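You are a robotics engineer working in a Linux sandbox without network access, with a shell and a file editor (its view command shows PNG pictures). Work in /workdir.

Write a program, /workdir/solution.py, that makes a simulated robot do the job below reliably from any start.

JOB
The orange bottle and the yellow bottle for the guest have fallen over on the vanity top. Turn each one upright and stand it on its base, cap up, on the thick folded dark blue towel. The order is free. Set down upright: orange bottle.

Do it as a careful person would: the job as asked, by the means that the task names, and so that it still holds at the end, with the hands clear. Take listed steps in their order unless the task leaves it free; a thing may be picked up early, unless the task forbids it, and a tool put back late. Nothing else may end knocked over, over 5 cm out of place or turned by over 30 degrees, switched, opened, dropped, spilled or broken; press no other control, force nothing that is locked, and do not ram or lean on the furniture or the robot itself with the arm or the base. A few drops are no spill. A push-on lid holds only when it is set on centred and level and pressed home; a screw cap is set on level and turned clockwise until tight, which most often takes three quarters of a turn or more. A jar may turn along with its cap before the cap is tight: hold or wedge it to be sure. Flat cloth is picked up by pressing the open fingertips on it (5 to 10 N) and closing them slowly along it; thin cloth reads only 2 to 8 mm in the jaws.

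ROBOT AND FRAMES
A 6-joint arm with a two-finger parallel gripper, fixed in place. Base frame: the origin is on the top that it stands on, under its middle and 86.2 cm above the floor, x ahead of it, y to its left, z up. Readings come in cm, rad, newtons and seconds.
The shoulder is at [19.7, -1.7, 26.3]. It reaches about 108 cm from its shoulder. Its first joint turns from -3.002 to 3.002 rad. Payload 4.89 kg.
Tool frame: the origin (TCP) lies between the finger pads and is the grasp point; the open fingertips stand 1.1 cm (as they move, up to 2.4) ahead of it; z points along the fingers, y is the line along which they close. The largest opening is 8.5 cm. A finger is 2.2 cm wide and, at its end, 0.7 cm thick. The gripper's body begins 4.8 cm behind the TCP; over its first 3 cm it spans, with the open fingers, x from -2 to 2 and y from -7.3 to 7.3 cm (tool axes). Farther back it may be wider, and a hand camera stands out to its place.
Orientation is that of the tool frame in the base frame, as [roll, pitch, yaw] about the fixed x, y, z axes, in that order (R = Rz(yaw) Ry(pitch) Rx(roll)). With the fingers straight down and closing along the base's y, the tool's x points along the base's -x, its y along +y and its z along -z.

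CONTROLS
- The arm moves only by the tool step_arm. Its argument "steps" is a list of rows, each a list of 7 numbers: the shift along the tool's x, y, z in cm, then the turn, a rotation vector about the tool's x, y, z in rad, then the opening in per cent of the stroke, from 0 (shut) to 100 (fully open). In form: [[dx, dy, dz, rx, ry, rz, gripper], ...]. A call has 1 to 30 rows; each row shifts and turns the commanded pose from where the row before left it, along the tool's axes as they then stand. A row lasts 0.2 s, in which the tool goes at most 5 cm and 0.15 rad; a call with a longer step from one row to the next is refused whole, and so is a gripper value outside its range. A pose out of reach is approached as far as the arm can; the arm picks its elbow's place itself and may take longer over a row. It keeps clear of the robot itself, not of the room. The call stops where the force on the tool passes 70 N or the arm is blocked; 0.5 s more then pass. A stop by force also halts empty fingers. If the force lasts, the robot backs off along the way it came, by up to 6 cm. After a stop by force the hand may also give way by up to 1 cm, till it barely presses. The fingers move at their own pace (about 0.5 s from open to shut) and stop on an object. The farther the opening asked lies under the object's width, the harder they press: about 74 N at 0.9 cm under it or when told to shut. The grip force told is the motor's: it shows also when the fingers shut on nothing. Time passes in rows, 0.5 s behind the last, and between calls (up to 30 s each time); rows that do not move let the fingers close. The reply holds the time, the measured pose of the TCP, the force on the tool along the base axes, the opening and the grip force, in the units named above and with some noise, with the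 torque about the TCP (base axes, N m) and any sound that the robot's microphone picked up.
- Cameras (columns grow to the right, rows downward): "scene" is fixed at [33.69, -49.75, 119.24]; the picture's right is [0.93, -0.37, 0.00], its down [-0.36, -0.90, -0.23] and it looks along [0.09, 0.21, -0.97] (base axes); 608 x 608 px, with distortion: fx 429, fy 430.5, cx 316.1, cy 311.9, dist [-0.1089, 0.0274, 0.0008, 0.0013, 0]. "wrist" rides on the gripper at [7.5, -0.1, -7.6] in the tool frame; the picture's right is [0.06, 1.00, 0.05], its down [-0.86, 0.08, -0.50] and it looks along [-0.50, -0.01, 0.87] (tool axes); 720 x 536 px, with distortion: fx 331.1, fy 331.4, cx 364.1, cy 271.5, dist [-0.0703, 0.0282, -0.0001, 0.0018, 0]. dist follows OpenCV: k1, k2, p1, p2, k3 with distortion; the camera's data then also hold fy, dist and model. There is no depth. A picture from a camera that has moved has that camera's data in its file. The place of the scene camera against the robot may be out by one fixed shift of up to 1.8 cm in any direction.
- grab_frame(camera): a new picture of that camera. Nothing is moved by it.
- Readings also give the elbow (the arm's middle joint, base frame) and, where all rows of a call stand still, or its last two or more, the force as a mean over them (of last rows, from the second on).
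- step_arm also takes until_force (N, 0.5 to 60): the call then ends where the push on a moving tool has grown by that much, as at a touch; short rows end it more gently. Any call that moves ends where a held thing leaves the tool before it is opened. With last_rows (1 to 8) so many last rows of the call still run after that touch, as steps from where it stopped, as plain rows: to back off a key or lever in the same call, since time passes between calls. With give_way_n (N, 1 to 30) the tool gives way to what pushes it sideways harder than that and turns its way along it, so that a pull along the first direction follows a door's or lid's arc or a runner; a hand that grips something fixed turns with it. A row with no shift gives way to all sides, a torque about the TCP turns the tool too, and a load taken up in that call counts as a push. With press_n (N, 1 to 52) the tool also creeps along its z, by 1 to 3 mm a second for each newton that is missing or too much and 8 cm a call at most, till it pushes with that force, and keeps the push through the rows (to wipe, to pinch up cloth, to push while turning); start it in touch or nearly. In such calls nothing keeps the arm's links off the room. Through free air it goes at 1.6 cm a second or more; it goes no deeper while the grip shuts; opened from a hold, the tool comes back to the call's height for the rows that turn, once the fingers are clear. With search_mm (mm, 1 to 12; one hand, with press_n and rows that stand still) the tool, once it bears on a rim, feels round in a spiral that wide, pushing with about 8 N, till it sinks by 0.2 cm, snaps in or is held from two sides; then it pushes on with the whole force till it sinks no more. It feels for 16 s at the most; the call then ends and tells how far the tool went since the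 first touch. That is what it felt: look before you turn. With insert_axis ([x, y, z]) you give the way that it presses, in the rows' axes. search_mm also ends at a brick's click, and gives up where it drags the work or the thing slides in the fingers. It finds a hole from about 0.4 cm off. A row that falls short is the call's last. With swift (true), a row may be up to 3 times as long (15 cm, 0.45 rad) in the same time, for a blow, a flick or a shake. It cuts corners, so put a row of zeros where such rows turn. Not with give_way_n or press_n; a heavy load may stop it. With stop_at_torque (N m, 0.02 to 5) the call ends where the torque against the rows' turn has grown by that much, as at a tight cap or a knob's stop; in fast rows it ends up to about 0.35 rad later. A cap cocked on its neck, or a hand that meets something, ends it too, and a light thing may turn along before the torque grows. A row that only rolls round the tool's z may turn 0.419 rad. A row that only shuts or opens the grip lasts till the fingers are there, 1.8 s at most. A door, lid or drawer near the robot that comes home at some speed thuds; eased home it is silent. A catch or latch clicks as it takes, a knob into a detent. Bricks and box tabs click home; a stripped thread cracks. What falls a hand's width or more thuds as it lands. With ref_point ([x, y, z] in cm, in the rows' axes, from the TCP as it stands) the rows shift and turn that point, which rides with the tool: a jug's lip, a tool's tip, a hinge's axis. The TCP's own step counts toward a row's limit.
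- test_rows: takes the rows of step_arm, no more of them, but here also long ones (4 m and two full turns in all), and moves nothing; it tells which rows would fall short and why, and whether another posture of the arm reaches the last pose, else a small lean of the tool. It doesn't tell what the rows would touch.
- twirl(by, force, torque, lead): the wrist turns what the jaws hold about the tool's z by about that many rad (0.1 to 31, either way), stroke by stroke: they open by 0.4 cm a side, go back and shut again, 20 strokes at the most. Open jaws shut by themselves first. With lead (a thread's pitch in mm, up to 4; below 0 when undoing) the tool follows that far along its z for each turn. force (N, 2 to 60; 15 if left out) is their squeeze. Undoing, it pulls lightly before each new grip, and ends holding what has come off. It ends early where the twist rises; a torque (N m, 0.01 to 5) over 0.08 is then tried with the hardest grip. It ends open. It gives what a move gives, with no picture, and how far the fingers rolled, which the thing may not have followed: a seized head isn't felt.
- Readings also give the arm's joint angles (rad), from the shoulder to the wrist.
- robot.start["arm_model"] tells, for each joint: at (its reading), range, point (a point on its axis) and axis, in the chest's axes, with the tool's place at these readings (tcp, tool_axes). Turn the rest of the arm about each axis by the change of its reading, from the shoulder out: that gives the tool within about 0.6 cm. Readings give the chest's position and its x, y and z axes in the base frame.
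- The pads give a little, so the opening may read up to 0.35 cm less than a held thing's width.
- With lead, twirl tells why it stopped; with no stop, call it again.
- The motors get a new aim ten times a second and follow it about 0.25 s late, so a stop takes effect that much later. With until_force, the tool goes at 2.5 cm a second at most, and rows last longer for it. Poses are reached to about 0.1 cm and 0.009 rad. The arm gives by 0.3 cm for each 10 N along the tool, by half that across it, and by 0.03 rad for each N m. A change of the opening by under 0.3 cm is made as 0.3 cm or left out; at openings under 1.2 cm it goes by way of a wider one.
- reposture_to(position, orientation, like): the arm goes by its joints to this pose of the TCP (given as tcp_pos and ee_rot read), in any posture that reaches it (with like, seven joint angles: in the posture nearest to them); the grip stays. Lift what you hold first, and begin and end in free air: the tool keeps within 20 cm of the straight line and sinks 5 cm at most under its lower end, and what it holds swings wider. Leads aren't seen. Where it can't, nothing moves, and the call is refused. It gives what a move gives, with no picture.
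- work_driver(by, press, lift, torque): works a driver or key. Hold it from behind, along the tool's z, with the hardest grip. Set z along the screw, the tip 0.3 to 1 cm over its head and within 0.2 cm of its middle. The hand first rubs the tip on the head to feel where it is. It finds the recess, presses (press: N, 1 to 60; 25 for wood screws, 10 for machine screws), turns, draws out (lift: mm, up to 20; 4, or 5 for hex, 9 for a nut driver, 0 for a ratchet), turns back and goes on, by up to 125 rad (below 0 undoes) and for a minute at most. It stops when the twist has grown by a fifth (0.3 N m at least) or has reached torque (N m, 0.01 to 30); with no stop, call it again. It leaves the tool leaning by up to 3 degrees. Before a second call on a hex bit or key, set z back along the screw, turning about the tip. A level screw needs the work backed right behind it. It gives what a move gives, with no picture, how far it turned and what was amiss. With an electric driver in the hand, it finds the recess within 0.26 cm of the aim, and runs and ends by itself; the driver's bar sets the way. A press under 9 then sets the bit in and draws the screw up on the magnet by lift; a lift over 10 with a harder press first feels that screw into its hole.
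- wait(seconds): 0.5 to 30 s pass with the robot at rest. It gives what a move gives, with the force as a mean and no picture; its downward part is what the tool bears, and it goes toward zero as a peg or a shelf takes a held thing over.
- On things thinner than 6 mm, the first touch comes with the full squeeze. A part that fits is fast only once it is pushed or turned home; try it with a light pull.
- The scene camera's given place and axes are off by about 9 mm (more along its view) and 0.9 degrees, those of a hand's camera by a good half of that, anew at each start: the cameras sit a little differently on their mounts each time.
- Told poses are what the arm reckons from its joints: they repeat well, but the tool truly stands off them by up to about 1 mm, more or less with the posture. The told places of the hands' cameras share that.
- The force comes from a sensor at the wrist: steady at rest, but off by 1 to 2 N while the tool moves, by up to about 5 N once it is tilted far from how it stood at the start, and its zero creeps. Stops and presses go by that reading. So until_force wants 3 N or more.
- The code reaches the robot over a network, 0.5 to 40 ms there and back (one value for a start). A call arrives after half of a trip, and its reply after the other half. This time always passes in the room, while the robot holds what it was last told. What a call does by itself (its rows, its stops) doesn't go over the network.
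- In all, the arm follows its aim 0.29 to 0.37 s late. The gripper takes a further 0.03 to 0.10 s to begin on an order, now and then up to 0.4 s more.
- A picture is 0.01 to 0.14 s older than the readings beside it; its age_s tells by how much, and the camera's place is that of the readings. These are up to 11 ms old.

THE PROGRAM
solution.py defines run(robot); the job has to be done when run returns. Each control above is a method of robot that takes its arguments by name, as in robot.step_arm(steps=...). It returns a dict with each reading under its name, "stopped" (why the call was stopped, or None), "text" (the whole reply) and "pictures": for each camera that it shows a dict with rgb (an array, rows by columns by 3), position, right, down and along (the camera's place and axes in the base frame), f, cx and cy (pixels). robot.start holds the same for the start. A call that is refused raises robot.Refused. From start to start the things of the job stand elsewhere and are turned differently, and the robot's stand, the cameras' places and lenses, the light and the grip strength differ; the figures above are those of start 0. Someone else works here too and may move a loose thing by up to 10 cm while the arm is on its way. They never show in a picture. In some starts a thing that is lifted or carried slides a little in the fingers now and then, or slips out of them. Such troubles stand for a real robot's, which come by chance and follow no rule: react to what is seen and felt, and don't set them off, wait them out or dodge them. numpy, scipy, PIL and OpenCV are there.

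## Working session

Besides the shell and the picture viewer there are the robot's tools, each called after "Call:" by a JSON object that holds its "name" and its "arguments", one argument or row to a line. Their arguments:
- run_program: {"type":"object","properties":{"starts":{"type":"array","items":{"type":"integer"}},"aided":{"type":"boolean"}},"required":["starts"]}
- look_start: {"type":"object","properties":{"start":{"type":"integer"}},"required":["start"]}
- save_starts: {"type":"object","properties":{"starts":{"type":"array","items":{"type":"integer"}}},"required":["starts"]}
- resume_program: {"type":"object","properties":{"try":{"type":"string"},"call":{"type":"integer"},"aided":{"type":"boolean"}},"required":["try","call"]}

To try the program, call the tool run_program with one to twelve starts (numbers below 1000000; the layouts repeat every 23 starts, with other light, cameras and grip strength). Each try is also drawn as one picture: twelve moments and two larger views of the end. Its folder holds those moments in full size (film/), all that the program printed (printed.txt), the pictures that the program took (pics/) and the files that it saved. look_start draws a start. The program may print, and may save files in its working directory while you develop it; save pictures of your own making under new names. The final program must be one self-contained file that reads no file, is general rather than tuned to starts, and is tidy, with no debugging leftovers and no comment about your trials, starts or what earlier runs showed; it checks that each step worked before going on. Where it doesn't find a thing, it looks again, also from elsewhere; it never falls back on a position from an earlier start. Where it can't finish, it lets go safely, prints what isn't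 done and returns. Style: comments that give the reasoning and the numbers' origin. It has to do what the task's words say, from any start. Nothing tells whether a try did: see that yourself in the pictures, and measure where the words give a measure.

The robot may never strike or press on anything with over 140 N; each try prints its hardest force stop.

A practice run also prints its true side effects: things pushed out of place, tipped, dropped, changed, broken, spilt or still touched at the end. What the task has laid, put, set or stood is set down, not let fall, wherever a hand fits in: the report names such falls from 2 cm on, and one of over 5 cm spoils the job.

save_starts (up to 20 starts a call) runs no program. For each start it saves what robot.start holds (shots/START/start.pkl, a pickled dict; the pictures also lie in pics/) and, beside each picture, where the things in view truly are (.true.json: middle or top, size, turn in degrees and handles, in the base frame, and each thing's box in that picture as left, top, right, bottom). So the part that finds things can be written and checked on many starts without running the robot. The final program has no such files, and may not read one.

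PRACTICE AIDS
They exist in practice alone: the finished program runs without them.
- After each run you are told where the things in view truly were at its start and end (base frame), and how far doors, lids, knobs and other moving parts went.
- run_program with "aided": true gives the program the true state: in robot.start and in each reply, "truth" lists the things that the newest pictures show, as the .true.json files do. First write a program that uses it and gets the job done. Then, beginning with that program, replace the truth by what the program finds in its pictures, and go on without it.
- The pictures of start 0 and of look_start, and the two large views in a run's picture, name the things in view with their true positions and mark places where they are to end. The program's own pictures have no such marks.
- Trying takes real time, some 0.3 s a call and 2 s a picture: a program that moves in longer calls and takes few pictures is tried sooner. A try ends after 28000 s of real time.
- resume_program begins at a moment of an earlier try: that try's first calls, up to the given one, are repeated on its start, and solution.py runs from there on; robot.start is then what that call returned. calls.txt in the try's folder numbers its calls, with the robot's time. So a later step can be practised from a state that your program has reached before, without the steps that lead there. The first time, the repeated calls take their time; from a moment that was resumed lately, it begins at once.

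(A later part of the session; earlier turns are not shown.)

```bash
cd /workdir && ls && wc -l src/*.py && cat dev/ev.py && python dev/ev.py 030_start14 030_start3 030_start9 030_start8
```

```text
__pycache__
build.sh
dev
pics
runs
shots
solution.py
src
start0
tmp
  161 src/a_geo.py
  226 src/b_view.py
  295 src/c_bottle.py
  231 src/d_room.py
  229 src/e_plan.py
   89 src/f_arm.py
  307 src/g_job.py
 1538 total
import sys,re
# compact log: only lines where tilts change by >=2 or non-call lines
for d in sys.argv[1:]:
    print('==',d);last=None
    for l in open('runs/%s/log.txt'%d):
        if '    snap' in l or '    test' in l or ' map (' in l: continue
        if '    #' in l:
            m=re.findall(r' ([sj])(\d+)',l.split('q [')[1]);cur={k:int(v) for k,v in m}
            if last is None or any(abs(cur[k]-last.get(k,cur[k]))>=2 for k in cur) or 'left' in l or 'stop' in l or 'heard' in l:
                print(re.sub(r'\s+',' ',re.sub(r'q \[.*?\]','',l)).replace("{'seconds': 0.5}",'').replace('step_arm','st')[:150])
            last={**(last or {}),**cur}
        else: print(re.sub(r'\s+',' ',l)[:190])
== 030_start14
 5.7 #3 st 18 [86.41, 22.34, 47.01] F [-0.2, 0.6, -0.1] w 8.52 0.00 s90 j0 
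 34.9 survey (11s) table -1.02 towel (40.1,6.3,4.5)(23.4,17.6) [40.1, 6.5, 1.6] 
 o(59,17,1) lean 91.8 L 18.0 | err(0.1,-0.0,0.2) truetilt 90 
 y(102,38,18) lean 0.5 L 20.2 | err(-0.0,-0.0,0.1) truetilt 0 
 34.9 choose cost 0.48 tilt10.0 h0.420 s0.40 cam+1 w 6.46 uv [ 9.98 -20.37] yaw 150.63 
 48.6 confirm o(59,17,1) lean 90.4 L 18.0 | err(0.0,0.1,0.1) ax(-0.2,-0.4) yaw2 true90 L 18.2 
 55.3 close_on 40 tilt11.6 h0.416 s0.49 cam+1 o(59,17,1) lean 90.4 L 18.0 | err(-0.0,0.1,0.1) ax(-0.1,-0.4) yaw3 true90 L 18.2 
 58.4 follow_trace tilt11.6 h0.417 s0.47 cam+1 o(59,16,5) lean 90.4 L 18.0 | err(-0.0,0.1,0.2) ax(-0.1,-0.4) yaw4 true90 L 18.2 
 64.5 #44 st 26 [64.36, 13.85, 14.61] F [-1.1, -0.8, -1.1] w 6.53 23.40 s0 j0 
 65.5 follow_trace tilt9.9 h0.415 s0.31 cam+1 o(64,14,16) lean 1.8 L 18.0 | err(-0.1,0.3,0.2) ax(0.1,-2.5) yaw4 true(0.2,0.8) L 18.2 
 67.6 #47 st 7 [60.79, 15.85, 11.88] F [-1.9, -0.9, -1.4] w 6.53 23.80 s2 j0 
 68.7 follow_trace tilt11.8 h0.415 s0.50 cam+1 o(60,16,13) lean 2.0 L 18.0 | err(0.0,0.0,0.2) ax(-0.1,-0.1) yaw3 true(0.1,2.1) L 18.2 
 70.2 #50 st 4 [60.94, 15.8, 11.97] F [-1.4, -1.1, -1.4] w 6.53 24.30 s0 j0 
 71.2 follow_trace tilt11.6 h0.414 s0.46 cam+1 o(61,16,14) lean 0.1 L 18.0 | err(-0.0,0.2,0.2) ax(0.5,-0.9) yaw4 true(-0.6,1.0) L 18.2 
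 76.3 #54 st 27 {'until_force': 6.61} [60.95, 15.85, 6.83] F [-1.2, -0.7, 2.0] w 6.53 23.40 s0 j0 stopped in row 10: the force on the tool changed by 
 85.5 confirm o(61,16,8) lean 0.2 L 18.0 | err(-0.0,0.2,0.2) ax(0.2,-0.7) yaw0 true(-0.3,0.5) L 18.2 
 85.5 stand_on_top DONE 
 85.5 choose cost 0.08 tilt25.0 h0.540 s0.40 cam+1 w 4.11 uv [-3.58 0.34] yaw -95.37 
 92.3 confirm o(60,16,8) lean 0.1 L 18.2 | err(-0.0,0.1,0.1) ax(0.2,-0.6) yaw0 true(-0.3,0.5) L 18.2 
 101.3 close_on 13 tilt25.2 h0.534 s0.44 cam+1 o(61,16,8) lean 0.3 L 18.2 | err(0.0,0.0,0.1) ax(0.3,-0.8) yaw0 true(-0.3,0.5) L 18.2 
 104.5 follow_trace tilt24.9 h0.533 s0.46 cam+1 o(61,16,12) lean 0.3 L 18.2 | err(-0.0,0.0,0.1) ax(-0.0,-0.7) yaw1 true(-0.3,0.5) L 18.2 
 111.2 #73 st 30 [44.72, 3.33, 21.46] F [-0.5, -0.9, -1.9] w 4.12 23.30 s3 j0 
 113.3 follow_trace tilt20.8 h0.492 s0.27 cam+1 o(44,3,20) lean 5.5 L 18.2 | err(0.3,0.0,0.7) ax(-4.4,-0.7) yaw0 true(0.2,4.2) L 18.2 
 115.2 #77 st 6 [40.01, 3.2, 18.88] F [-0.5, -1.8, -2.3] w 4.12 23.70 s6 j0 
 116.2 follow_trace tilt21.2 h0.456 s0.30 cam+1 o(40,3,20) lean 3.2 L 18.2 | err(0.2,0.0,1.4) ax(-3.9,-0.3) yaw0 true(4.4,3.5) L 18.2 
 118.8 follow_trace tilt21.4 h0.452 s0.33 cam+1 o(40,3,19) lean 3.7 L 18.2 | err(0.2,0.0,1.5) ax(-3.9,-0.4) yaw0 true(4.4,4.0) L 18.2 
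 125.0 #84 st 29 {'until_force': 20.0} [40.27, 3.0, 10.87] F [-0.9, -1.1, 9.7] w 4.12 24.10 s5 j0 stopped in row 23: the force on the tool changed by 
 134.3 follow_trace tilt17.7 h0.512 s1.28 cam+1 o(39,3,11) lean 5.7 L 18.2 | err(0.2,0.1,0.2) ax(-2.3,-1.3) yaw-1 true(-1.8,5.2) L 18.2 
 137.6 follow_trace tilt17.5 h0.510 s1.30 cam+1 o(39,3,11) lean 5.5 L 18.2 | err(0.2,0.2,0.2) ax(-2.5,-1.7) yaw-0 true(-1.8,5.2) L 18.2 
 141.2 follow_trace tilt18.3 h0.498 s1.37 cam+1 o(39,4,11) lean 3.9 L 18.2 | err(0.1,0.4,0.4) ax(-1.3,-3.6) yaw7 true(-2.4,4.9) L 18.2 
 145.3 confirm o(39,4,11) lean 4.3 L 18.1 | err(-0.2,0.2,0.4) ax(4.8,-1.4) yaw5 true(-2.3,5.0) L 18.2 
 145.3 stand_first (2s) DONE 
 145.3 choose cost 0.30 tilt30.0 h0.540 s1.20 cam-1 w 4.55 uv [ 3.38 -0.03] yaw 168.41 
 151.5 confirm y(102,38,18) lean 0.4 L 20.1 | err(-0.0,-0.0,0.1) ax(-0.0,-0.2) yaw1 true(0.0,0.5) L 20.2 
 158.8 close_on 21 tilt29.6 h0.545 s1.19 cam-1 y(102,38,18) lean 0.2 L 20.1 | err(-0.0,-0.0,0.1) ax(0.0,0.2) yaw0 true(0.0,0.0) L 20.2 
 161.9 follow_trace tilt29.5 h0.543 s1.19 cam-1 y(102,38,22) lean 0.2 L 20.1 | err(-0.1,0.0,0.2) ax(0.1,0.2) yaw1 true(0.0,0.0) L 20.2 
 170.6 follow_trace tilt30.5 h0.530 s1.16 cam-1 y(41,14,21) lean 0.6 L 20.1 | err(-0.0,0.0,0.4) ax(-1.1,-0.3) yaw1 true(0.5,0.1) L 20.2 
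 173.5 #118 wait 0  [40.49, 11.45, 20.94] F [0.88, 0.79, -2.67] w 4.51 23.60 s16 j1 
 173.5 follow_trace tilt30.0 h0.497 s1.18 cam-1 y(40,10,21) lean 0.3 L 20.1 | err(-0.0,0.1,1.1) ax(-0.8,-0.1) yaw0 true(1.0,0.2) L 20.2 
 175.1 #120 st 4 [40.55, 11.54, 20.32] F [-0.4, 1.7, -1.9] w 4.51 23.50 s92 j0 
 176.1 #121 wait 0  [40.53, 11.54, 20.29] F [-0.42, 1.57, -2.3] w 4.51 23.90 s101 j0 
 176.1 follow_trace tilt31.8 h0.420 s1.56 cam-1 y(40,10,22) lean 1.8 L 20.1 | err(0.3,0.1,2.6) ax(-1.8,-0.3) yaw1 true(0.0,0.0) L 20.2 
 177.8 #123 st 5 [40.57, 11.94, 18.75] F [0.8, 0.8, -2.8] w 4.51 23.50 s101 j2 
 178.8 follow_trace tilt32.4 h0.340 s1.90 cam-1 y(40,10,22) lean 0.9 L 20.1 | err(0.7,0.1,4.3) ax(-2.4,-0.5) yaw1 true(1.6,0.4) L 20.2 
 184.5 #127 st 30 {'until_force': 20.0} [40.65, 12.19, 12.48] F [0.6, 1.3, 8.8] w 4.51 23.60 s100 j3 stopped in row 20: the force on the tool changed 
 193.2 follow_trace tilt32.2 h0.316 s2.06 cam-1 y(40,10,17) lean 0.9 L 20.1 | err(0.9,0.2,4.6) ax(-3.3,-0.4) yaw3 true(3.9,-0.2) L 20.2 
 196.8 follow_trace tilt30.4 h0.238 s1.78 cam-1 y(40,10,18) lean 2.7 L 20.1 | err(0.6,0.2,6.1) ax(-1.6,-1.1) yaw0 true(3.9,-0.4) L 20.2 
 200.3 follow_trace tilt30.7 h0.249 s1.61 cam-1 y(41,10,18) lean 2.2 L 20.1 | err(0.5,0.4,5.9) ax(-1.8,0.0) yaw-6 true(3.8,-0.9) L 20.2 
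 204.5 !! confirm Trouble('the yellow bottle is not where it was') 
 204.5 !! stand_second Trouble('the yellow bottle is not where it was') 
 222.9 look_round (3s) table -1.02 towel None [39.7, 6.8, 1.1] 
 o(30,14,3) lean 101.3 L 18.1 | err(-0.0,-0.1,0.1) truetilt 100 
 y(40,11,12) lean 4.1 L 20.1 | err(0.0,0.1,0.1) ax(0.0,-0.7) yaw-0 true(3.9,-0.5) L 20.2 
== 030_start3
 5.1 #3 st 15 [89.45, 16.96, 47.62] F [-0.5, -0.1, 0.7] w 8.53 0.10 s90 j0 
 36.9 survey (11s) table -0.15 towel (36.7,4.7,5.4)(23.0,17.3) [36.6, 4.9, 2.5] 
 o(70,12,2) lean 90.8 L 19.2 | err(0.1,-0.0,0.1) truetilt 90 
 y(106,34,19) lean 0.4 L 21.5 | err(0.0,-0.2,0.2) truetilt 0 
 36.9 choose cost 0.06 tilt10.0 h0.420 s0.00 cam+1 w 6.87 uv [-10.68 -25.45] yaw 88.81 
 52.0 confirm o(70,12,2) lean 90.6 L 19.1 | err(0.1,0.1,0.1) ax(-0.1,-0.6) yaw1 true90 L 19.5 
 58.5 close_on 44 tilt10.4 h0.419 s0.02 cam+1 o(70,12,2) lean 90.6 L 19.1 | err(-0.0,0.1,0.1) ax(0.2,-0.6) yaw3 true90 L 19.5 
 60.9 #41 st 7 [71.4, 11.99, 6.96] F [-0.7, -0.5, 10.9] w 0.00 19.20 s90 j0 stopped in row 7: the held thing left the tool; the commanded pose is now 
 60.9 !! stand_on_top Trouble('the hand ended 0.5 cm short of its goal (stopped in row 7: the held thing left the tool; the commanded pose is now the measured one)') 
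 78.0 look_round table -0.15 towel (36.7,4.7,5.4)(23.0,17.3) [36.6, 4.9, 2.5] 
 o(70,11,2) lean 90.3 L 19.2 | err(0.2,0.1,0.1) ax(-0.1,-0.3) yaw-2 true90 L 19.5 
 y(106,34,19) lean 0.4 L 21.5 | err(0.0,-0.2,0.2) ax(-0.4,0.1) yaw1 true(0.0,0.0) L 21.6 
 78.0 choose cost 0.06 tilt10.0 h0.420 s0.00 cam+1 w 6.87 uv [-10.7 -25.44] yaw 88.81 
 83.9 confirm o(70,11,2) lean 90.3 L 19.2 | err(0.1,0.1,0.1) ax(-0.2,-0.3) yaw-0 true90 L 19.5 
 90.6 close_on 42 tilt10.1 h0.422 s0.03 cam+1 o(70,11,2) lean 90.3 L 19.2 | err(-0.0,0.1,0.1) ax(0.1,-0.3) yaw-3 true90 L 19.5 
 93.8 follow_trace tilt9.7 h0.422 s-0.03 cam+1 o(70,11,6) lean 90.6 L 19.2 | err(0.1,0.2,0.1) ax(-0.3,-0.6) yaw-2 true90 L 19.5 
 99.6 #64 st 25 [65.78, 8.21, 16.04] F [0.3, 0.7, -3.7] w 6.91 22.70 s1 j0 
 100.6 follow_trace tilt9.8 h0.411 s0.25 cam+1 o(66,8,18) lean 0.5 L 19.2 | err(-0.0,0.2,0.2) ax(0.1,-0.8) yaw-4 true(-0.6,1.1) L 19.5 
 103.8 follow_trace tilt9.5 h0.412 s0.27 cam+1 o(63,11,15) lean 0.1 L 19.2 | err(-0.0,0.2,0.1) ax(0.1,-0.9) yaw-4 true(-0.1,0.8) L 19.5 
 108.8 #71 st 27 {'until_force': 6.02} [63.55, 11.25, 8.15] F [-0.2, 0.9, -3.9] w 6.91 22.90 s1 j0 stopped in row 10: the force on the tool changed by
 117.7 confirm o(63,11,10) lean 0.1 L 19.2 | err(-0.0,0.2,0.1) ax(-0.1,-0.1) yaw-0 true(0.0,0.0) L 19.5 
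 117.7 stand_on_top DONE 
 117.7 choose cost 0.23 tilt30.0 h0.600 s0.80 cam+1 w 4.44 uv [-3.59 1.25] yaw 70.81 
 124.5 confirm o(63,12,10) lean 0.2 L 19.3 | err(-0.0,0.1,0.1) ax(-0.0,0.2) yaw-1 true(0.0,0.0) L 19.5 
 133.6 close_on 6 tilt29.8 h0.596 s0.86 cam+1 o(63,12,10) lean 0.1 L 19.3 | err(-0.1,0.0,0.1) ax(0.5,-0.4) yaw-1 true(-0.5,0.3) L 19.5 
 136.7 follow_trace tilt29.9 h0.598 s0.88 cam+1 o(63,12,14) lean 0.0 L 19.3 | err(0.1,0.0,0.0) ax(-0.3,-0.5) yaw-1 true(0.3,0.5) L 19.5 
 140.1 #90 st 13 [42.22, 3.44, 22.36] F [0.0, 1.2, -4.0] w 4.48 23.30 s3 j0 
 141.1 follow_trace tilt29.9 h0.598 s0.88 cam+1 o(41,3,20) lean 3.8 L 19.3 | err(0.0,0.1,-0.0) ax(-0.3,-0.8) yaw-0 true(0.2,-3.0) L 19.5 
 144.1 follow_trace tilt29.9 h0.598 s0.88 cam+1 o(38,2,20) lean 3.3 L 19.3 | err(0.2,0.1,0.4) ax(0.5,-1.0) yaw0 true(-0.2,-2.3) L 19.5 
 150.9 #97 st 29 {'until_force': 20.0} [38.69, 1.95, 14.05] F [-0.2, 1.9, 6.1] w 4.51 24.30 s4 j0 stopped in row 26: the force on the tool changed by 
 161.3 follow_trace tilt29.9 h0.598 s0.88 cam+1 o(38,2,13) lean 3.7 L 19.3 | err(0.3,0.0,0.1) ax(0.8,-0.5) yaw0 true(-1.0,-3.2) L 19.5 
 164.6 follow_trace tilt29.9 h0.598 s0.88 cam+1 o(38,2,13) lean 3.7 L 19.3 | err(0.3,0.0,0.1) ax(0.8,-0.5) yaw0 true(-1.0,-3.2) L 19.5 
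 168.2 follow_trace tilt29.9 h0.598 s0.88 cam+1 o(38,2,13) lean 3.7 L 19.3 | err(0.3,0.0,0.1) ax(0.8,-0.5) yaw0 true(-1.0,-3.2) L 19.5 
 172.4 confirm o(38,2,13) lean 5.6 L 19.4 | err(0.3,0.0,0.3) ax(-3.8,0.4) yaw-0 true(-1.0,-3.2) L 19.5 
 172.4 stand_first (2s) DONE 
 172.4 choose cost 0.63 tilt40.0 h0.600 s1.60 cam-1 w 4.83 uv [ 3.06 -1.38] yaw 161.06 
 178.2 confirm y(106,34,19) lean 0.3 L 21.4 | err(0.0,-0.1,0.2) ax(-0.0,0.3) yaw1 true(0.0,0.0) L 21.6 
 185.5 close_on 48 tilt39.3 h0.606 s1.56 cam-1 y(106,34,19) lean 0.1 L 21.4 | err(-0.1,-0.1,0.1) ax(0.0,0.6) yaw0 true(-0.0,-0.5) L 21.6 
 188.6 follow_trace tilt39.1 h0.605 s1.63 cam-1 y(106,34,23) lean 0.4 L 21.4 | err(-0.1,-0.1,0.2) ax(0.4,0.6) yaw0 true(-0.0,-0.5) L 21.6 
 195.2 #128 st 29 [34.19, 13.18, 24.18] F [0.5, 1.8, -3.8] w 4.81 23.90 s4 j2 
 196.2 follow_trace tilt39.9 h0.618 s1.81 cam-1 y(35,11,22) lean 0.7 L 21.4 | err(0.0,-0.0,0.2) ax(1.3,-0.1) yaw0 true(-2.1,0.2) L 21.6 
 199.2 follow_trace tilt40.3 h0.618 s1.75 cam-1 y(36,9,22) lean 0.8 L 21.4 | err(0.1,-0.1,0.2) ax(0.8,0.2) yaw0 true(-1.6,-0.0) L 21.6 
 207.0 #135 st 30 {'until_force': 20.0} [35.48, 9.75, 15.8] F [-1.0, 1.9, 7.8] w 4.81 24.10 s5 j0 stopped in row 30: the force on the tool changed by 
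 216.2 follow_trace tilt40.0 h0.617 s1.68 cam-1 y(36,8,14) lean 0.3 L 21.4 | err(0.0,0.0,0.2) ax(0.1,-0.3) yaw2 true(0.2,0.5) L 21.6 
 219.8 follow_trace tilt40.1 h0.617 s1.69 cam-1 y(36,8,14) lean 0.3 L 21.4 | err(0.0,-0.0,0.2) ax(0.1,-0.4) yaw2 true(0.1,0.5) L 21.6 
 223.3 follow_trace tilt40.7 h0.617 s1.57 cam-1 y(36,8,14) lean 0.4 L 21.4 | err(-0.1,0.0,0.2) ax(-0.5,-0.3) yaw2 true(0.1,0.5) L 21.6 
 228.2 confirm y(36,8,14) lean 1.3 L 21.4 | err(0.1,0.0,0.3) ax(1.1,-0.6) yaw-1 true(0.2,0.5) L 21.6 
 228.2 stand_second DONE 
== 030_start9
 5.1 #3 st 15 [87.27, 7.94, 47.12] F [0.4, -0.2, 0.4] w 8.53 0.00 s90 j0 
 34.8 survey (14s) table -0.59 towel (39.7,-1.5,4.9)(23.5,17.4) [39.7, -1.8, 1.7] 
 o(65,10,3) lean 91.3 L 18.5 | err(0.3,-0.1,0.2) truetilt 90 
 y(103,21,18) lean 0.4 L 20.6 | err(-0.2,-0.2,0.4) truetilt 0 
 34.8 choose cost 0.03 tilt10.0 h0.420 s0.00 cam+1 w 4.05 uv [-23.73 -15.44] yaw 122.81 
 52.6 confirm o(65,10,3) lean 90.6 L 18.5 | err(0.2,-0.0,0.2) ax(-0.6,-0.4) yaw0 true90 L 18.7 
 59.8 close_on 33 tilt10.9 h0.420 s-0.00 cam+1 o(65,10,3) lean 90.6 L 18.5 | err(0.2,-0.0,0.2) ax(-0.6,-0.1) yaw5 true90 L 18.7 
 62.9 follow_trace tilt12.3 h0.419 s0.17 cam+1 o(65,10,7) lean 89.2 L 18.5 | err(0.0,-0.1,0.2) ax(1.3,-0.1) yaw5 true91 L 18.7 
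 66.2 #44 st 26 [64.72, 7.91, 10.15] F [1.2, -0.5, -0.7] w 0.00 48.70 s90 j0 stopped in row 14: the held thing left the tool; the commanded pose is no
 66.2 !! stand_on_top Trouble('the hand ended 7.5 cm short of its goal (stopped in row 14: the held thing left the tool; the commanded pose is now the measured one)') 
 83.6 look_round table -0.59 towel (39.7,-1.5,4.9)(23.5,17.4) [39.7, -1.8, 1.7] 
 o(61,6,1) lean 90.2 L 18.6 | err(0.1,0.2,0.1) ax(0.0,-0.7) yaw-5 true89 L 18.7 
 y(103,21,18) lean 0.4 L 20.6 | err(-0.2,-0.2,0.4) truetilt 0 
 83.6 choose cost 0.10 tilt10.0 h0.420 s0.40 cam+1 w 6.65 uv [-20.23 -13.19] yaw 50.81 
 89.0 confirm o(61,6,2) lean 90.2 L 18.6 | err(0.0,0.2,0.1) ax(-0.0,-0.8) yaw-1 true89 L 18.7 
 95.7 close_on 63 tilt10.1 h0.419 s0.40 cam+1 o(61,6,2) lean 90.2 L 18.6 | err(-0.0,0.2,0.2) ax(0.0,-0.8) yaw-2 true89 L 18.7 
 99.5 follow_trace tilt12.9 h0.432 s1.79 cam+1 o(61,6,4) lean 87.3 L 18.6 | err(-0.0,0.6,-0.1) ax(0.3,2.1) yaw-2 true89 L 18.7 
 103.9 #67 st 27 {'until_force': 4.26} [61.89, 5.74, 3.68] F [-0.2, -0.3, -2.3] w 6.55 67.50 s90 j0 stopped in row 19: the force on the tool changed b
 103.9 !! stand_on_top Trouble('the orange bottle slid in the fingers and was put back') 
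 122.1 look_round table -0.59 towel (39.7,-1.5,4.9)(23.5,17.4) [39.7, -1.8, 1.7] 
 o(60,6,1) lean 90.3 L 18.6 | err(0.1,0.1,0.2) ax(0.2,-0.9) yaw-2 true89 L 18.7 
 y(103,21,18) lean 0.4 L 20.6 | err(-0.2,-0.2,0.4) truetilt 0 
 122.1 choose cost 0.11 tilt10.0 h0.420 s0.40 cam+1 w 6.66 uv [-20.17 -13.26] yaw 50.81 
 127.7 confirm o(60,6,2) lean 90.3 L 18.6 | err(0.0,0.2,0.2) ax(0.1,-0.9) yaw-1 true89 L 18.7 
 134.2 close_on 65 tilt9.9 h0.422 s0.45 cam+1 o(60,6,2) lean 90.3 L 18.6 | err(0.0,0.2,0.2) ax(-0.8,-0.9) yaw-2 true89 L 18.7 
 137.4 follow_trace tilt9.8 h0.425 s0.51 cam+1 o(60,6,5) lean 90.4 L 18.6 | err(0.0,0.1,0.1) ax(-0.9,-0.4) yaw-2 true90 L 18.7 
 143.1 #90 st 24 [65.32, 2.54, 15.38] F [3.2, -1.7, -2.9] w 6.67 68.20 s1 j0 
 144.1 follow_trace tilt10.7 h0.422 s0.52 cam+1 o(65,3,17) lean 1.1 L 18.6 | err(0.0,0.1,0.2) ax(-0.4,0.6) yaw-2 true(0.3,0.5) L 18.7 
 147.3 follow_trace tilt10.4 h0.423 s0.48 cam+1 o(63,6,14) lean 0.2 L 18.6 | err(-0.1,0.1,0.2) ax(-0.4,0.1) yaw-2 true(0.5,-0.3) L 18.7 
 153.0 #97 st 27 {'until_force': 6.41} [62.76, 5.76, 7.3] F [3.2, -1.9, -2.7] w 6.67 67.40 s1 j0 stopped in row 13: the force on the tool changed by a
 161.9 confirm o(63,6,9) lean 0.1 L 18.6 | err(0.0,0.1,0.2) ax(0.1,0.1) yaw-0 true(0.0,0.0) L 18.7 
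 161.9 stand_on_top DONE 
 161.9 choose cost 0.17 tilt25.0 h0.600 s0.40 cam+1 w 4.30 uv [3.67 0.18] yaw -87.19 
 168.5 confirm o(63,6,9) lean 0.1 L 18.7 | err(0.0,0.0,0.1) ax(0.1,0.1) yaw-2 true(0.0,0.0) L 18.7 
 177.2 close_on 10 tilt25.0 h0.592 s0.41 cam+1 o(63,6,9) lean 0.0 L 18.7 | err(0.0,0.0,0.1) ax(-0.3,-0.4) yaw-1 true(0.3,0.5) L 18.7 
 181.0 follow_trace tilt25.0 h0.592 s0.41 cam+1 o(63,6,13) lean 0.2 L 18.7 | err(0.0,-0.0,4.0) ax(0.0,-1.3) yaw-2 true(0.2,1.3) L 18.7 
 189.9 follow_trace tilt23.0 h0.590 s1.58 cam+1 o(36,-4,20) lean 4.0 L 18.7 | err(1.0,0.1,3.9) ax(2.2,-1.6) yaw-2 true(-0.2,-1.8) L 18.7 
 192.7 follow_trace tilt22.6 h0.604 s1.52 cam+1 o(37,-1,19) lean 3.5 L 18.7 | err(0.9,0.1,3.7) ax(2.2,-1.8) yaw-2 true(-2.0,-1.6) L 18.7 
 198.1 #124 st 29 {'until_force': 20.0} [36.33, -2.48, 16.29] F [1.9, -2.8, 11.3] w 4.29 67.10 s4 j0 stopped in row 18: the force on the tool changed 
 207.0 follow_trace tilt24.5 h0.711 s1.17 cam+1 o(37,-1,13) lean 5.0 L 18.7 | err(-0.1,-0.1,1.6) ax(-4.0,-1.3) yaw-3 true(1.8,-3.2) L 18.7 
 210.6 follow_trace tilt26.4 h0.652 s0.55 cam+1 o(37,-2,14) lean 6.3 L 18.7 | err(-0.5,-0.4,2.7) ax(-5.9,-1.5) yaw-4 true(1.8,-3.2) L 18.7 
 214.2 follow_trace tilt26.1 h0.634 s0.76 cam+1 o(37,-2,14) lean 4.0 L 18.7 | err(-0.3,-0.8,3.1) ax(-5.6,1.4) yaw-0 true(2.0,-3.1) L 18.7 
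 218.4 !! confirm Trouble('the orange bottle is not where it was') 
 218.4 !! stand_first Trouble('the orange bottle is not where it was') 
 235.3 look_round (2s) table -0.59 towel (39.4,-1.4,4.9)(23.6,17.2) [39.7, -1.8, 1.5] 
 None 
 y(103,21,18) lean 0.4 L 20.6 | err(-0.2,-0.2,0.4) truetilt 0 
== 030_start8
 5.0 #3 st 15 [88.56, 16.01, 46.94] F [-0.4, -0.4, 0.3] w 8.53 0.20 s88 j0 
 33.9 survey (9s) table -0.70 towel (45.9,4.7,4.8)(22.7,16.4) [45.7, 4.9, 1.8] 
 o(54,23,2) lean 89.4 L 18.1 | err(-0.2,-0.1,0.2) truetilt 88 
 y(90,30,18) lean 0.4 L 20.2 | err(-0.2,-0.2,0.1) truetilt 0 
 33.9 choose cost 0.87 tilt40.0 h0.480 s0.00 cam+1 w 6.65 uv [17.28 11.94] yaw -8.04 
 47.0 !! confirm Trouble('the orange bottle is not where it was') 
 47.0 !! stand_on_top Trouble('the orange bottle is not where it was') 
 63.9 look_round table -0.70 towel (46.6,6.0,4.8)(22.0,15.5) [45.7, 4.9, 1.8] 
 o(54,23,2) lean 87.9 L 18.2 | err(-0.2,-0.0,0.2) ax(-0.1,-0.9) yaw-1 true89 L 18.3 
 y(90,30,18) lean 0.4 L 20.2 | err(-0.2,-0.2,0.1) ax(0.4,0.4) yaw1 true(-0.5,0.0) L 20.3 
 63.9 choose cost 0.49 tilt40.0 h0.420 s0.40 cam-1 w 6.51 uv [ 7. 20.25] yaw -90.00 
 72.9 confirm o(54,23,2) lean 88.2 L 18.2 | err(-0.1,-0.1,0.2) ax(-0.0,-0.6) yaw-0 true89 L 18.3 
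 79.3 close_on 52 tilt39.4 h0.419 s0.42 cam-1 o(54,23,2) lean 88.2 L 18.2 | err(-0.1,-0.1,0.3) ax(0.2,-0.6) yaw1 true89 L 18.3 
 82.4 follow_trace tilt39.2 h0.418 s0.44 cam-1 o(54,23,6) lean 88.5 L 18.2 | err(-0.1,-0.1,0.3) ax(0.2,-0.3) yaw1 true89 L 18.3 
 84.4 #59 st 30 [54.3, 23.45, 11.12] F [-1.9, 0.9, 1.6] w 0.00 38.20 s89 j0 stopped in row 7: the held thing left the tool; the commanded pose is now 
 84.4 !! stand_on_top Trouble('the hand ended 8.7 cm short of its goal (stopped in row 7: the held thing left the tool; the commanded pose is now the measured one)') 
 102.8 look_round table -0.70 towel (46.1,6.2,4.8)(23.0,15.5) [45.7, 4.9, 1.8] 
 o(51,21,2) lean 88.0 L 18.2 | err(-0.1,-0.1,0.2) ax(-0.4,-0.2) yaw-1 true88 L 18.3 
 y(90,30,18) lean 0.4 L 20.2 | err(-0.2,-0.2,0.1) ax(0.4,0.4) yaw1 true(-0.5,0.0) L 20.3 
 102.8 choose cost 1.17 tilt40.0 h0.420 s0.80 cam-1 w 6.51 uv [ 8. 20.25] yaw -90.00 
 112.4 confirm o(51,21,2) lean 88.5 L 18.2 | err(-0.1,-0.1,0.2) ax(-0.4,0.3) yaw0 true88 L 18.3 
 119.2 close_on 52 tilt39.4 h0.419 s0.95 cam-1 o(51,21,2) lean 88.5 L 18.2 | err(-0.1,-0.1,0.3) ax(0.3,-0.3) yaw2 true89 L 18.3 
 122.3 follow_trace tilt39.3 h0.418 s0.98 cam-1 o(51,21,6) lean 88.7 L 18.2 | err(-0.1,-0.0,0.3) ax(0.1,-0.7) yaw2 true89 L 18.3 
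 129.2 #82 st 30 [48.24, 25.79, 21.81] F [-1.7, 0.3, -3.0] w 6.40 44.00 s27 j0 
 131.4 #83 st 8 [46.93, 26.7, 15.08] F [-2.4, 0.8, -2.6] w 6.40 43.30 s6 j0 
 132.4 follow_trace tilt34.6 h0.401 s1.81 cam-1 o(49,27,17) lean 4.7 L 18.2 | err(0.1,-0.2,0.2) ax(-0.1,-1.9) yaw5 true(0.1,6.5) L 18.3 
 134.5 #86 st 7 [50.11, 27.09, 12.05] F [-2.6, 0.7, -2.3] w 6.40 43.20 s3 j0 
 135.6 follow_trace tilt32.1 h0.393 s2.04 cam-1 o(52,27,14) lean 2.6 L 18.2 | err(0.1,-0.1,0.2) ax(-0.3,-1.5) yaw6 true(0.4,4.1) L 18.3 
 137.3 #89 st 5 [49.9, 27.09, 12.01] F [-2.5, 1.0, -2.1] w 6.40 43.70 s1 j0 
 138.3 follow_trace tilt31.7 h0.392 s2.09 cam-1 o(52,27,14) lean 0.5 L 18.2 | err(0.1,-0.1,0.2) ax(-0.5,-0.3) yaw6 true(0.1,0.6) L 18.3 
 143.6 #93 st 26 {'until_force': 7.73} [49.79, 27.13, 6.74] F [-2.9, 1.3, -0.6] w 6.40 43.30 s0 j0 stopped in row 12: the force on the tool changed by
 152.3 confirm o(52,27,9) lean 0.7 L 18.2 | err(0.1,-0.2,0.1) ax(-0.0,0.7) yaw2 true(0.0,0.0) L 18.3 
 152.3 stand_on_top (2s) DONE 
 152.3 choose cost 0.17 tilt25.0 h0.600 s0.40 cam+1 w 4.22 uv [-3.59 0.38] yaw -96.00 
 160.9 confirm o(52,27,9) lean 0.1 L 18.4 | err(0.1,-0.0,0.1) ax(0.1,-0.1) yaw2 true(0.0,0.0) L 18.3 
 167.7 close_on 0 tilt25.0 h0.592 s0.40 cam+1 o(52,27,9) lean 0.6 L 18.4 | err(0.1,-0.0,0.1) ax(-0.1,0.0) yaw2 true(0.1,0.6) L 18.3 
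 171.4 !! stand_first Trouble('the orange bottle has slipped out of the fingers') 
 190.1 look_round table -0.70 towel None [45.8, 4.8, 1.8] 
 o(52,27,8) lean 0.5 L 18.0 | err(0.2,-0.2,-0.1) ax(0.2,-0.5) yaw2 true(0.0,0.0) L 18.3 
 y(90,30,18) lean 0.4 L 20.2 | err(-0.2,-0.2,0.1) ax(0.4,0.4) yaw1 true(-0.5,0.0) L 20.3 
```

```bash
cd /workdir && cat src/g_job.py
```

```text
# --------------------------------------------------------------------- job

SHAPES = (ORANGE, YELLOW)  # the smaller one first: it is to rest against the larger
PRESS = 20.0  # packs the soft towel into a level seat
UPRIGHT = 9 * DEG  # a bottle that leans more than this does not count as standing


def other(shape):
    return YELLOW if shape is ORANGE else ORANGE


@dataclass
class Load:
    """The bottle in the jaws."""
    bottle: Bottle
    trace: Bottle  # its edges as the hand camera saw them when the jaws had shut
    hold: Pose  # the tool's pose in its frame
    width: float
    weight: float = 0.0


class Job:
    def __init__(self, robot):
        self.arm = Arm(robot)
        self.room = Room(self.arm.overview(), self.arm.told_camera)
        self.sights = {}  # for each shape, the views in which it was last found
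        self.load = None
        self.calibrated = False

    # Moving and looking

    def travel(self, goal):
        load = (self.load.bottle, self.load.hold) if self.load else ()
        path, tighter = route(self.room, self.arm.pose, goal, self.arm.width, *load)
        if tighter > 6:
            raise Trouble("there is no clear way for the hand")
        self.arm.go(path, 3.0 if load else 4.5)
        self.arm.rest()

    def slide(self, goal, pace, **guard):
        self.arm.go(line(self.arm.pose, goal), pace, **guard)

    def watch(self, eye, target, twist=0.0):
        self.travel(watch_pose(self.room, eye, target, twist))
        return self.arm.look()

    def survey(self, offset=0.0):
        """Look over the whole top within reach, and map it."""
        room, arm = self.room, self.arm
        # The camera zigzags, so that no straight edge runs along all of its steps, and the hand twists.
        zigzag = (0, -7, 7, 0, -7, 7, 0, -7, 7, -1)
        twists = (0.8, 0.5, 0.1, -0.3, -0.6, -0.6, -0.3, 0.1, 0.3, 0.0)
        stops = [([26 + 58 * part, 12 + 12 * part + aside + offset, 52], [14 + 84 * part, 24 + 8 * part, 10 * part], twist)
                 for part, aside, twist in zip(np.linspace(0, 1, len(zigzag)), zigzag, twists)]
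        views = [self.watch(room.at(eye), room.at(target), twist) for eye, target, twist in reversed(stops)]
        if not self.calibrated:
            arm.seat, self.calibrated = calibrate(views), True
            room.camera = arm.told_camera @ arm.seat
            for view in views:
                view.pose = view.told @ arm.seat
        room.take_in(surface_points(views))
        self.study(views, (-8, 122), (-6, room.MIRROR))

    def look_round(self, place):
        """Look at what is near a place, from three sides."""
        target = level(place) + UP * max(place[2], 8)
        first = np.arctan2(*(self.arm.pose.p - place)[1::-1])
        views = [self.watch(target + 15 * heading(first + k * 120 * DEG) + 36 * UP, target) for k in range(3)]
        x, y, _ = self.room.local(place)
        self.study(views, (x - 24, x + 24), (max(y - 24, -6), min(y + 24, self.room.MIRROR)))

    def study(self, views, along, across):
        """Find towel and bottles in this part of the top; what was there and is not found is forgotten."""
        room = self.room

        def cells(step, heights):
            return room.at(grid_of(np.arange(*along, step), np.arange(*across, step), room.table + np.array(heights)))

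        def covered(place, margin):
            x, y, _ = room.local(place)
            return along[0] + margin < x < along[1] - margin and across[0] < y < across[1] - margin

        if room.towel is None or covered(room.towel.pose.p, 14):
            room.towel = find_towel(views, cells(0.5, [Towel.THICKNESS / 2])[:, :, 0])
        for shape in SHAPES:
            if shape not in room.bottles or covered(room.bottles[shape].middle, 0):
                room.bottles.pop(shape, None)
                bottle = find_bottle(shape, views, cells(1.5, np.arange(1, 32, 1.5)))
                if bottle:
                    room.bottles[shape], self.sights[shape] = bottle, nearest_views(views, bottle.middle, 4)
        room.map()
        room.map_bare(views, cells(0.5, [0.0])[:, :, 0])

    def stands(self, shape):
        """Whether this bottle was last seen upright on the towel."""
        bottle, towel = self.room.bottles.get(shape), self.room.towel
        return bool(bottle and towel and bottle.lean < UPRIGHT and towel.inside(bottle.pose.p) > 2.5
                    and bottle.pose.p[2] < towel.pose.p[2] + 1)

    # Taking a bottle

    def choose(self, bottle, plans):
        """The first of these grips and standing poses for which the robot confirms the whole way."""
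        room = self.room
        for _, grip, stand in plans[:40]:
            there, tighter = route(room, self.arm.pose, grip.take.backed(STAND_OFF), OPEN)
            down = stand @ grip.hold
            carry, tighter_held = route(room, grip.take.shifted(LIFT * UP), arrival(down), grip.width, bottle, grip.hold)
            if max(tighter, tighter_held) < 3 and self.arm.can_follow(
                    Pose.join([there[10::10], grip.take, carry[::5], down.shifted(-UP), down.backed(STAND_OFF)])):
                return grip, stand
        raise Trouble(f"no way was found to move the {bottle.shape.colour} bottle")

    def confirm(self, bottle):
        """The bottle as a new, close picture and the earlier ones show it; it has to be where it was."""
        view = self.arm.look()
        views = [view] + self.sights[bottle.shape]
        seen = bottle.fitted(views, NEAR)
        if seen.gap_to(bottle) > 2.0 or seen.match([view]) < GOOD_MATCH:
            raise Trouble(f"the {bottle.shape.colour} bottle is not where it was")
        self.room.bottles[bottle.shape], self.sights[bottle.shape] = seen, views
        return seen

    def take(self, bottle, grip):
        """Grip the bottle and lift it."""
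        arm = self.arm
        self.travel(grip.take.backed(STAND_OFF))
        seen = self.confirm(bottle)
        change = seen.pose @ bottle.pose.inverse()
        place = change.apply(grip.take.p)
        place[2] = max(place[2], min(grip.take.p[2] - 0.2, self.room.table + 3))
        take = Pose(place, turn(UP * turn_vector(change.R)) @ grip.take.R)
        arm.go(Pose.join([line(arm.pose, take.backed(STAND_OFF - 1)), line(take.backed(STAND_OFF - 1), take)]),
               0.5, until_force=7)
        empty = arm.rest()
        self.close_on(seen)
        gripped, hold = arm.pose, self.load.hold
        self.slide(gripped.shifted(LIFT * UP), 1.2)
        self.load.weight = empty - arm.rest()
        self.check_hold()
        distance, angle = hold.off(self.load.hold)
        if distance > 1.2 or angle > 8 * DEG:  # such a hold would not last the way
            arm.follow(line(arm.pose, gripped), 0.15, until_force=self.load.weight)
            self.load = None
            raise Trouble(f"the {bottle.shape.colour} bottle slid in the fingers and was put back")

    def close_on(self, bottle):
        """Shut the jaws on a bottle, which they centre and turn square."""
        arm = self.arm
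        arm.grip(0)
        tool, pose = arm.pose, bottle.pose
        if bottle.lean < 3 * DEG:  # it stands on a flat foot, straighter than pictures can tell
            pose = Pose(bottle.middle - 0.5 * bottle.length * UP, axes_from(UP, pose.R[:, 0]))
        height = pose.inverse().apply(tool.p)[2]
        across = pose.R.T @ tool.R[:, 1]
        k = np.abs(across[:2]).argmax()
        width = 2 * bottle.length * bottle.shape.section(height / bottle.length)[k]
        if abs(arm.width - width) > 0.8:
            raise Trouble(f"the jaws shut to {arm.width:.1f} cm on a bottle of {width:.1f} cm")
        R = turn(turn_between(np.sign(across[k]) * pose.R[:, k], tool.R[:, 1])) @ pose.R
        gripped = tool.apply(tool.inverse().apply(pose.apply(height * UP)) * [1, 0, 1])
        held = bottle.at(Pose(gripped - height * R[:, 2], R))
        self.load = Load(held, held.traced(arm.look()), held.pose.inverse() @ tool, arm.width)

    def follow_trace(self, play):
        """The bottle between the fingers as the hand camera shows it now; it may have moved by play across the jaws."""
        view, tool, load = self.arm.look(), self.arm.pose, self.load
        expected = load.trace.at(tool @ load.hold.inverse())
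        seen = expected.fitted([view], [play, 1, 1, 0.1, play / 10, play / 5, 1e-4],
                               axes_from(expected.axis, tool.R[:, 1]))
        return load.bottle.at(seen.pose)

    def check_hold(self):
        """Make sure that the bottle is still held, and note how it sits in the fingers."""
        load = self.load
        if self.arm.width < 0.8 * load.width or load.weight < 1.5:  # the bottles weigh 3 to 7 N
            self.load = None
            raise Trouble(f"the {load.bottle.shape.colour} bottle has slipped out of the fingers")
        load.bottle = self.follow_trace(0.05)
        load.hold = load.bottle.pose.inverse() @ self.arm.pose

    # Standing it up

    def carry(self, stand, over):
        """Bring the held bottle to a pose over the one in which it is to stand, however it slides in the fingers."""
        self.travel(arrival(stand @ self.load.hold))
        self.check_hold()
        for _ in range(3):
            self.slide(over @ self.load.hold, 1.5)
            self.arm.rest()
            self.check_hold()
            if self.load.bottle.gap_to(self.load.bottle.at(over)) < 0.4:
                break

    def withdraw(self, bottle):
        """Draw the open hand away from a bottle, and see that it stays as it is."""
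        self.room.bottles[bottle.shape], self.sights[bottle.shape], self.load = bottle, [], None
        self.slide(self.arm.pose.backed(STAND_OFF), 1.2)
        self.arm.grip(OPEN)
        self.confirm(bottle)

    def set_on_top(self, stand):
        """Stand the held bottle on the hard top."""
        arm, load = self.arm, self.load
        self.carry(stand, stand.shifted(HOVER * UP))
        if not any(arm.follow(line(arm.pose, stand.shifted(height * UP) @ load.hold), pace, until_force=load.weight + 2)
                   for height, pace in ((1.2, 0.5), (-2.0, 0.12))):
            raise Trouble("the bottle found nothing to stand on")
        foot = arm.pose @ load.hold.inverse()
        for opening in (arm.width + 0.5, OPEN):
            arm.grip(opening)
            arm.rest()
        self.withdraw(load.bottle.at(Pose(foot.p, axes_from(UP, foot.R[:, 0]))))

    def seat(self, way_down):
        """Press the bottle into the towel along these poses, then ease off until the towel bears just its weight."""
        arm, load = self.arm, self.load
        free = arm.rest()
        arm.follow(Pose.join([arm.pose, way_down @ load.hold]), 0.4, until_force=PRESS)
        push = arm.rest() - free
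        for _ in range(8):
            if abs(push - load.weight) < 0.4:
                break
            # The push doubles with each 0.35 cm or so.
            ease = np.clip(0.5 * np.log(max(push, 1) / load.weight), -0.4, 0.7)
            self.slide(arm.pose.shifted(ease * UP), 0.2)
            push = arm.rest() - free

    def let_go(self):
        """Open the jaws by stages, so that the bottle comes to rest while they still steady it."""
        arm, width = self.arm, self.arm.width
        for opening in (width + 0.4, width + 1.0, roomy(width)):
            arm.grip(opening)
            arm.rest(1.5)
            bottle = self.follow_trace((opening - width) / 2)
        return bottle

    def stand_on_top(self, shape):
        bottle = self.room.bottles[shape]
        grip, stand = self.choose(bottle, plans_for_top(self.room, bottle, grips_for(self.room, bottle)))
        self.take(bottle, grip)
        self.set_on_top(stand)

    def stand_first(self, shape):
        bottle = self.room.bottles[shape]
        grip, stand = self.choose(bottle, plans_for_first(self.room, bottle, self.room.bottles[other(shape)]))
        self.take(bottle, grip)
        over = stand.shifted((SINK + HOVER) * UP)
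        self.carry(stand, over)
        self.seat(line(over, stand.shifted(-3 * UP)))
        self.withdraw(self.let_go())

    def stand_second(self, shape):
        bottle, first = self.room.bottles[shape], self.room.bottles[other(shape)]
        side = unit(level(first.pose.R[:, 1]))
        side *= np.sign(side @ first.axis)
        plans = plans_for_second(self.room, bottle, grips_for(self.room, bottle, (0, 2)), first, side)
        grip, stand = self.choose(bottle, plans)
        self.take(bottle, grip)
        bottle = self.load.bottle
        way_down = Pose.join([beside(first, side, bottle, stand.R, rise) for rise in np.linspace(SINK + HOVER, 0, 9)])
        self.carry(stand, way_down[0])
        self.seat(Pose.join([way_down, way_down[-1].shifted(-3 * UP)]))
        self.withdraw(self.let_go())

    # Deciding what to do next

    def next_move(self):
        """The move that the bottles call for as they were last seen, and the bottle to be moved."""
        bottles = self.room.bottles
        placed = [shape for shape in SHAPES if self.stands(shape)]
        for shape in SHAPES:
            if shape not in placed and bottles[shape].lean > UPRIGHT:
                return self.stand_on_top, shape
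        if not placed:
            return self.stand_first, SHAPES[0]
        return self.stand_second, other(placed[0])

    def recover(self, shape):
        """Get the hand free, and look for the bottle that it was after."""
        arm, room = self.arm, self.room
        place = arm.pose.p if self.load else room.bottles[shape].middle
        self.load = None
        arm.grip(OPEN)
        arm.follow(line(arm.pose, arm.pose.backed(STAND_OFF)), 1.2, until_force=10)
        room.bottles.pop(shape, None)
        self.look_round(place)

    def do(self):
        room = self.room
        self.survey()
        for _ in range(8):
            if room.towel is None or len(room.bottles) < 2 or all(map(self.stands, SHAPES)):
                return
            move, shape = self.next_move()
            try:
                move(shape)
            except Trouble:
                if self.load and self.arm.width > 2:
                    return
                self.recover(shape)


def run(robot):
    Job(robot).do()
```

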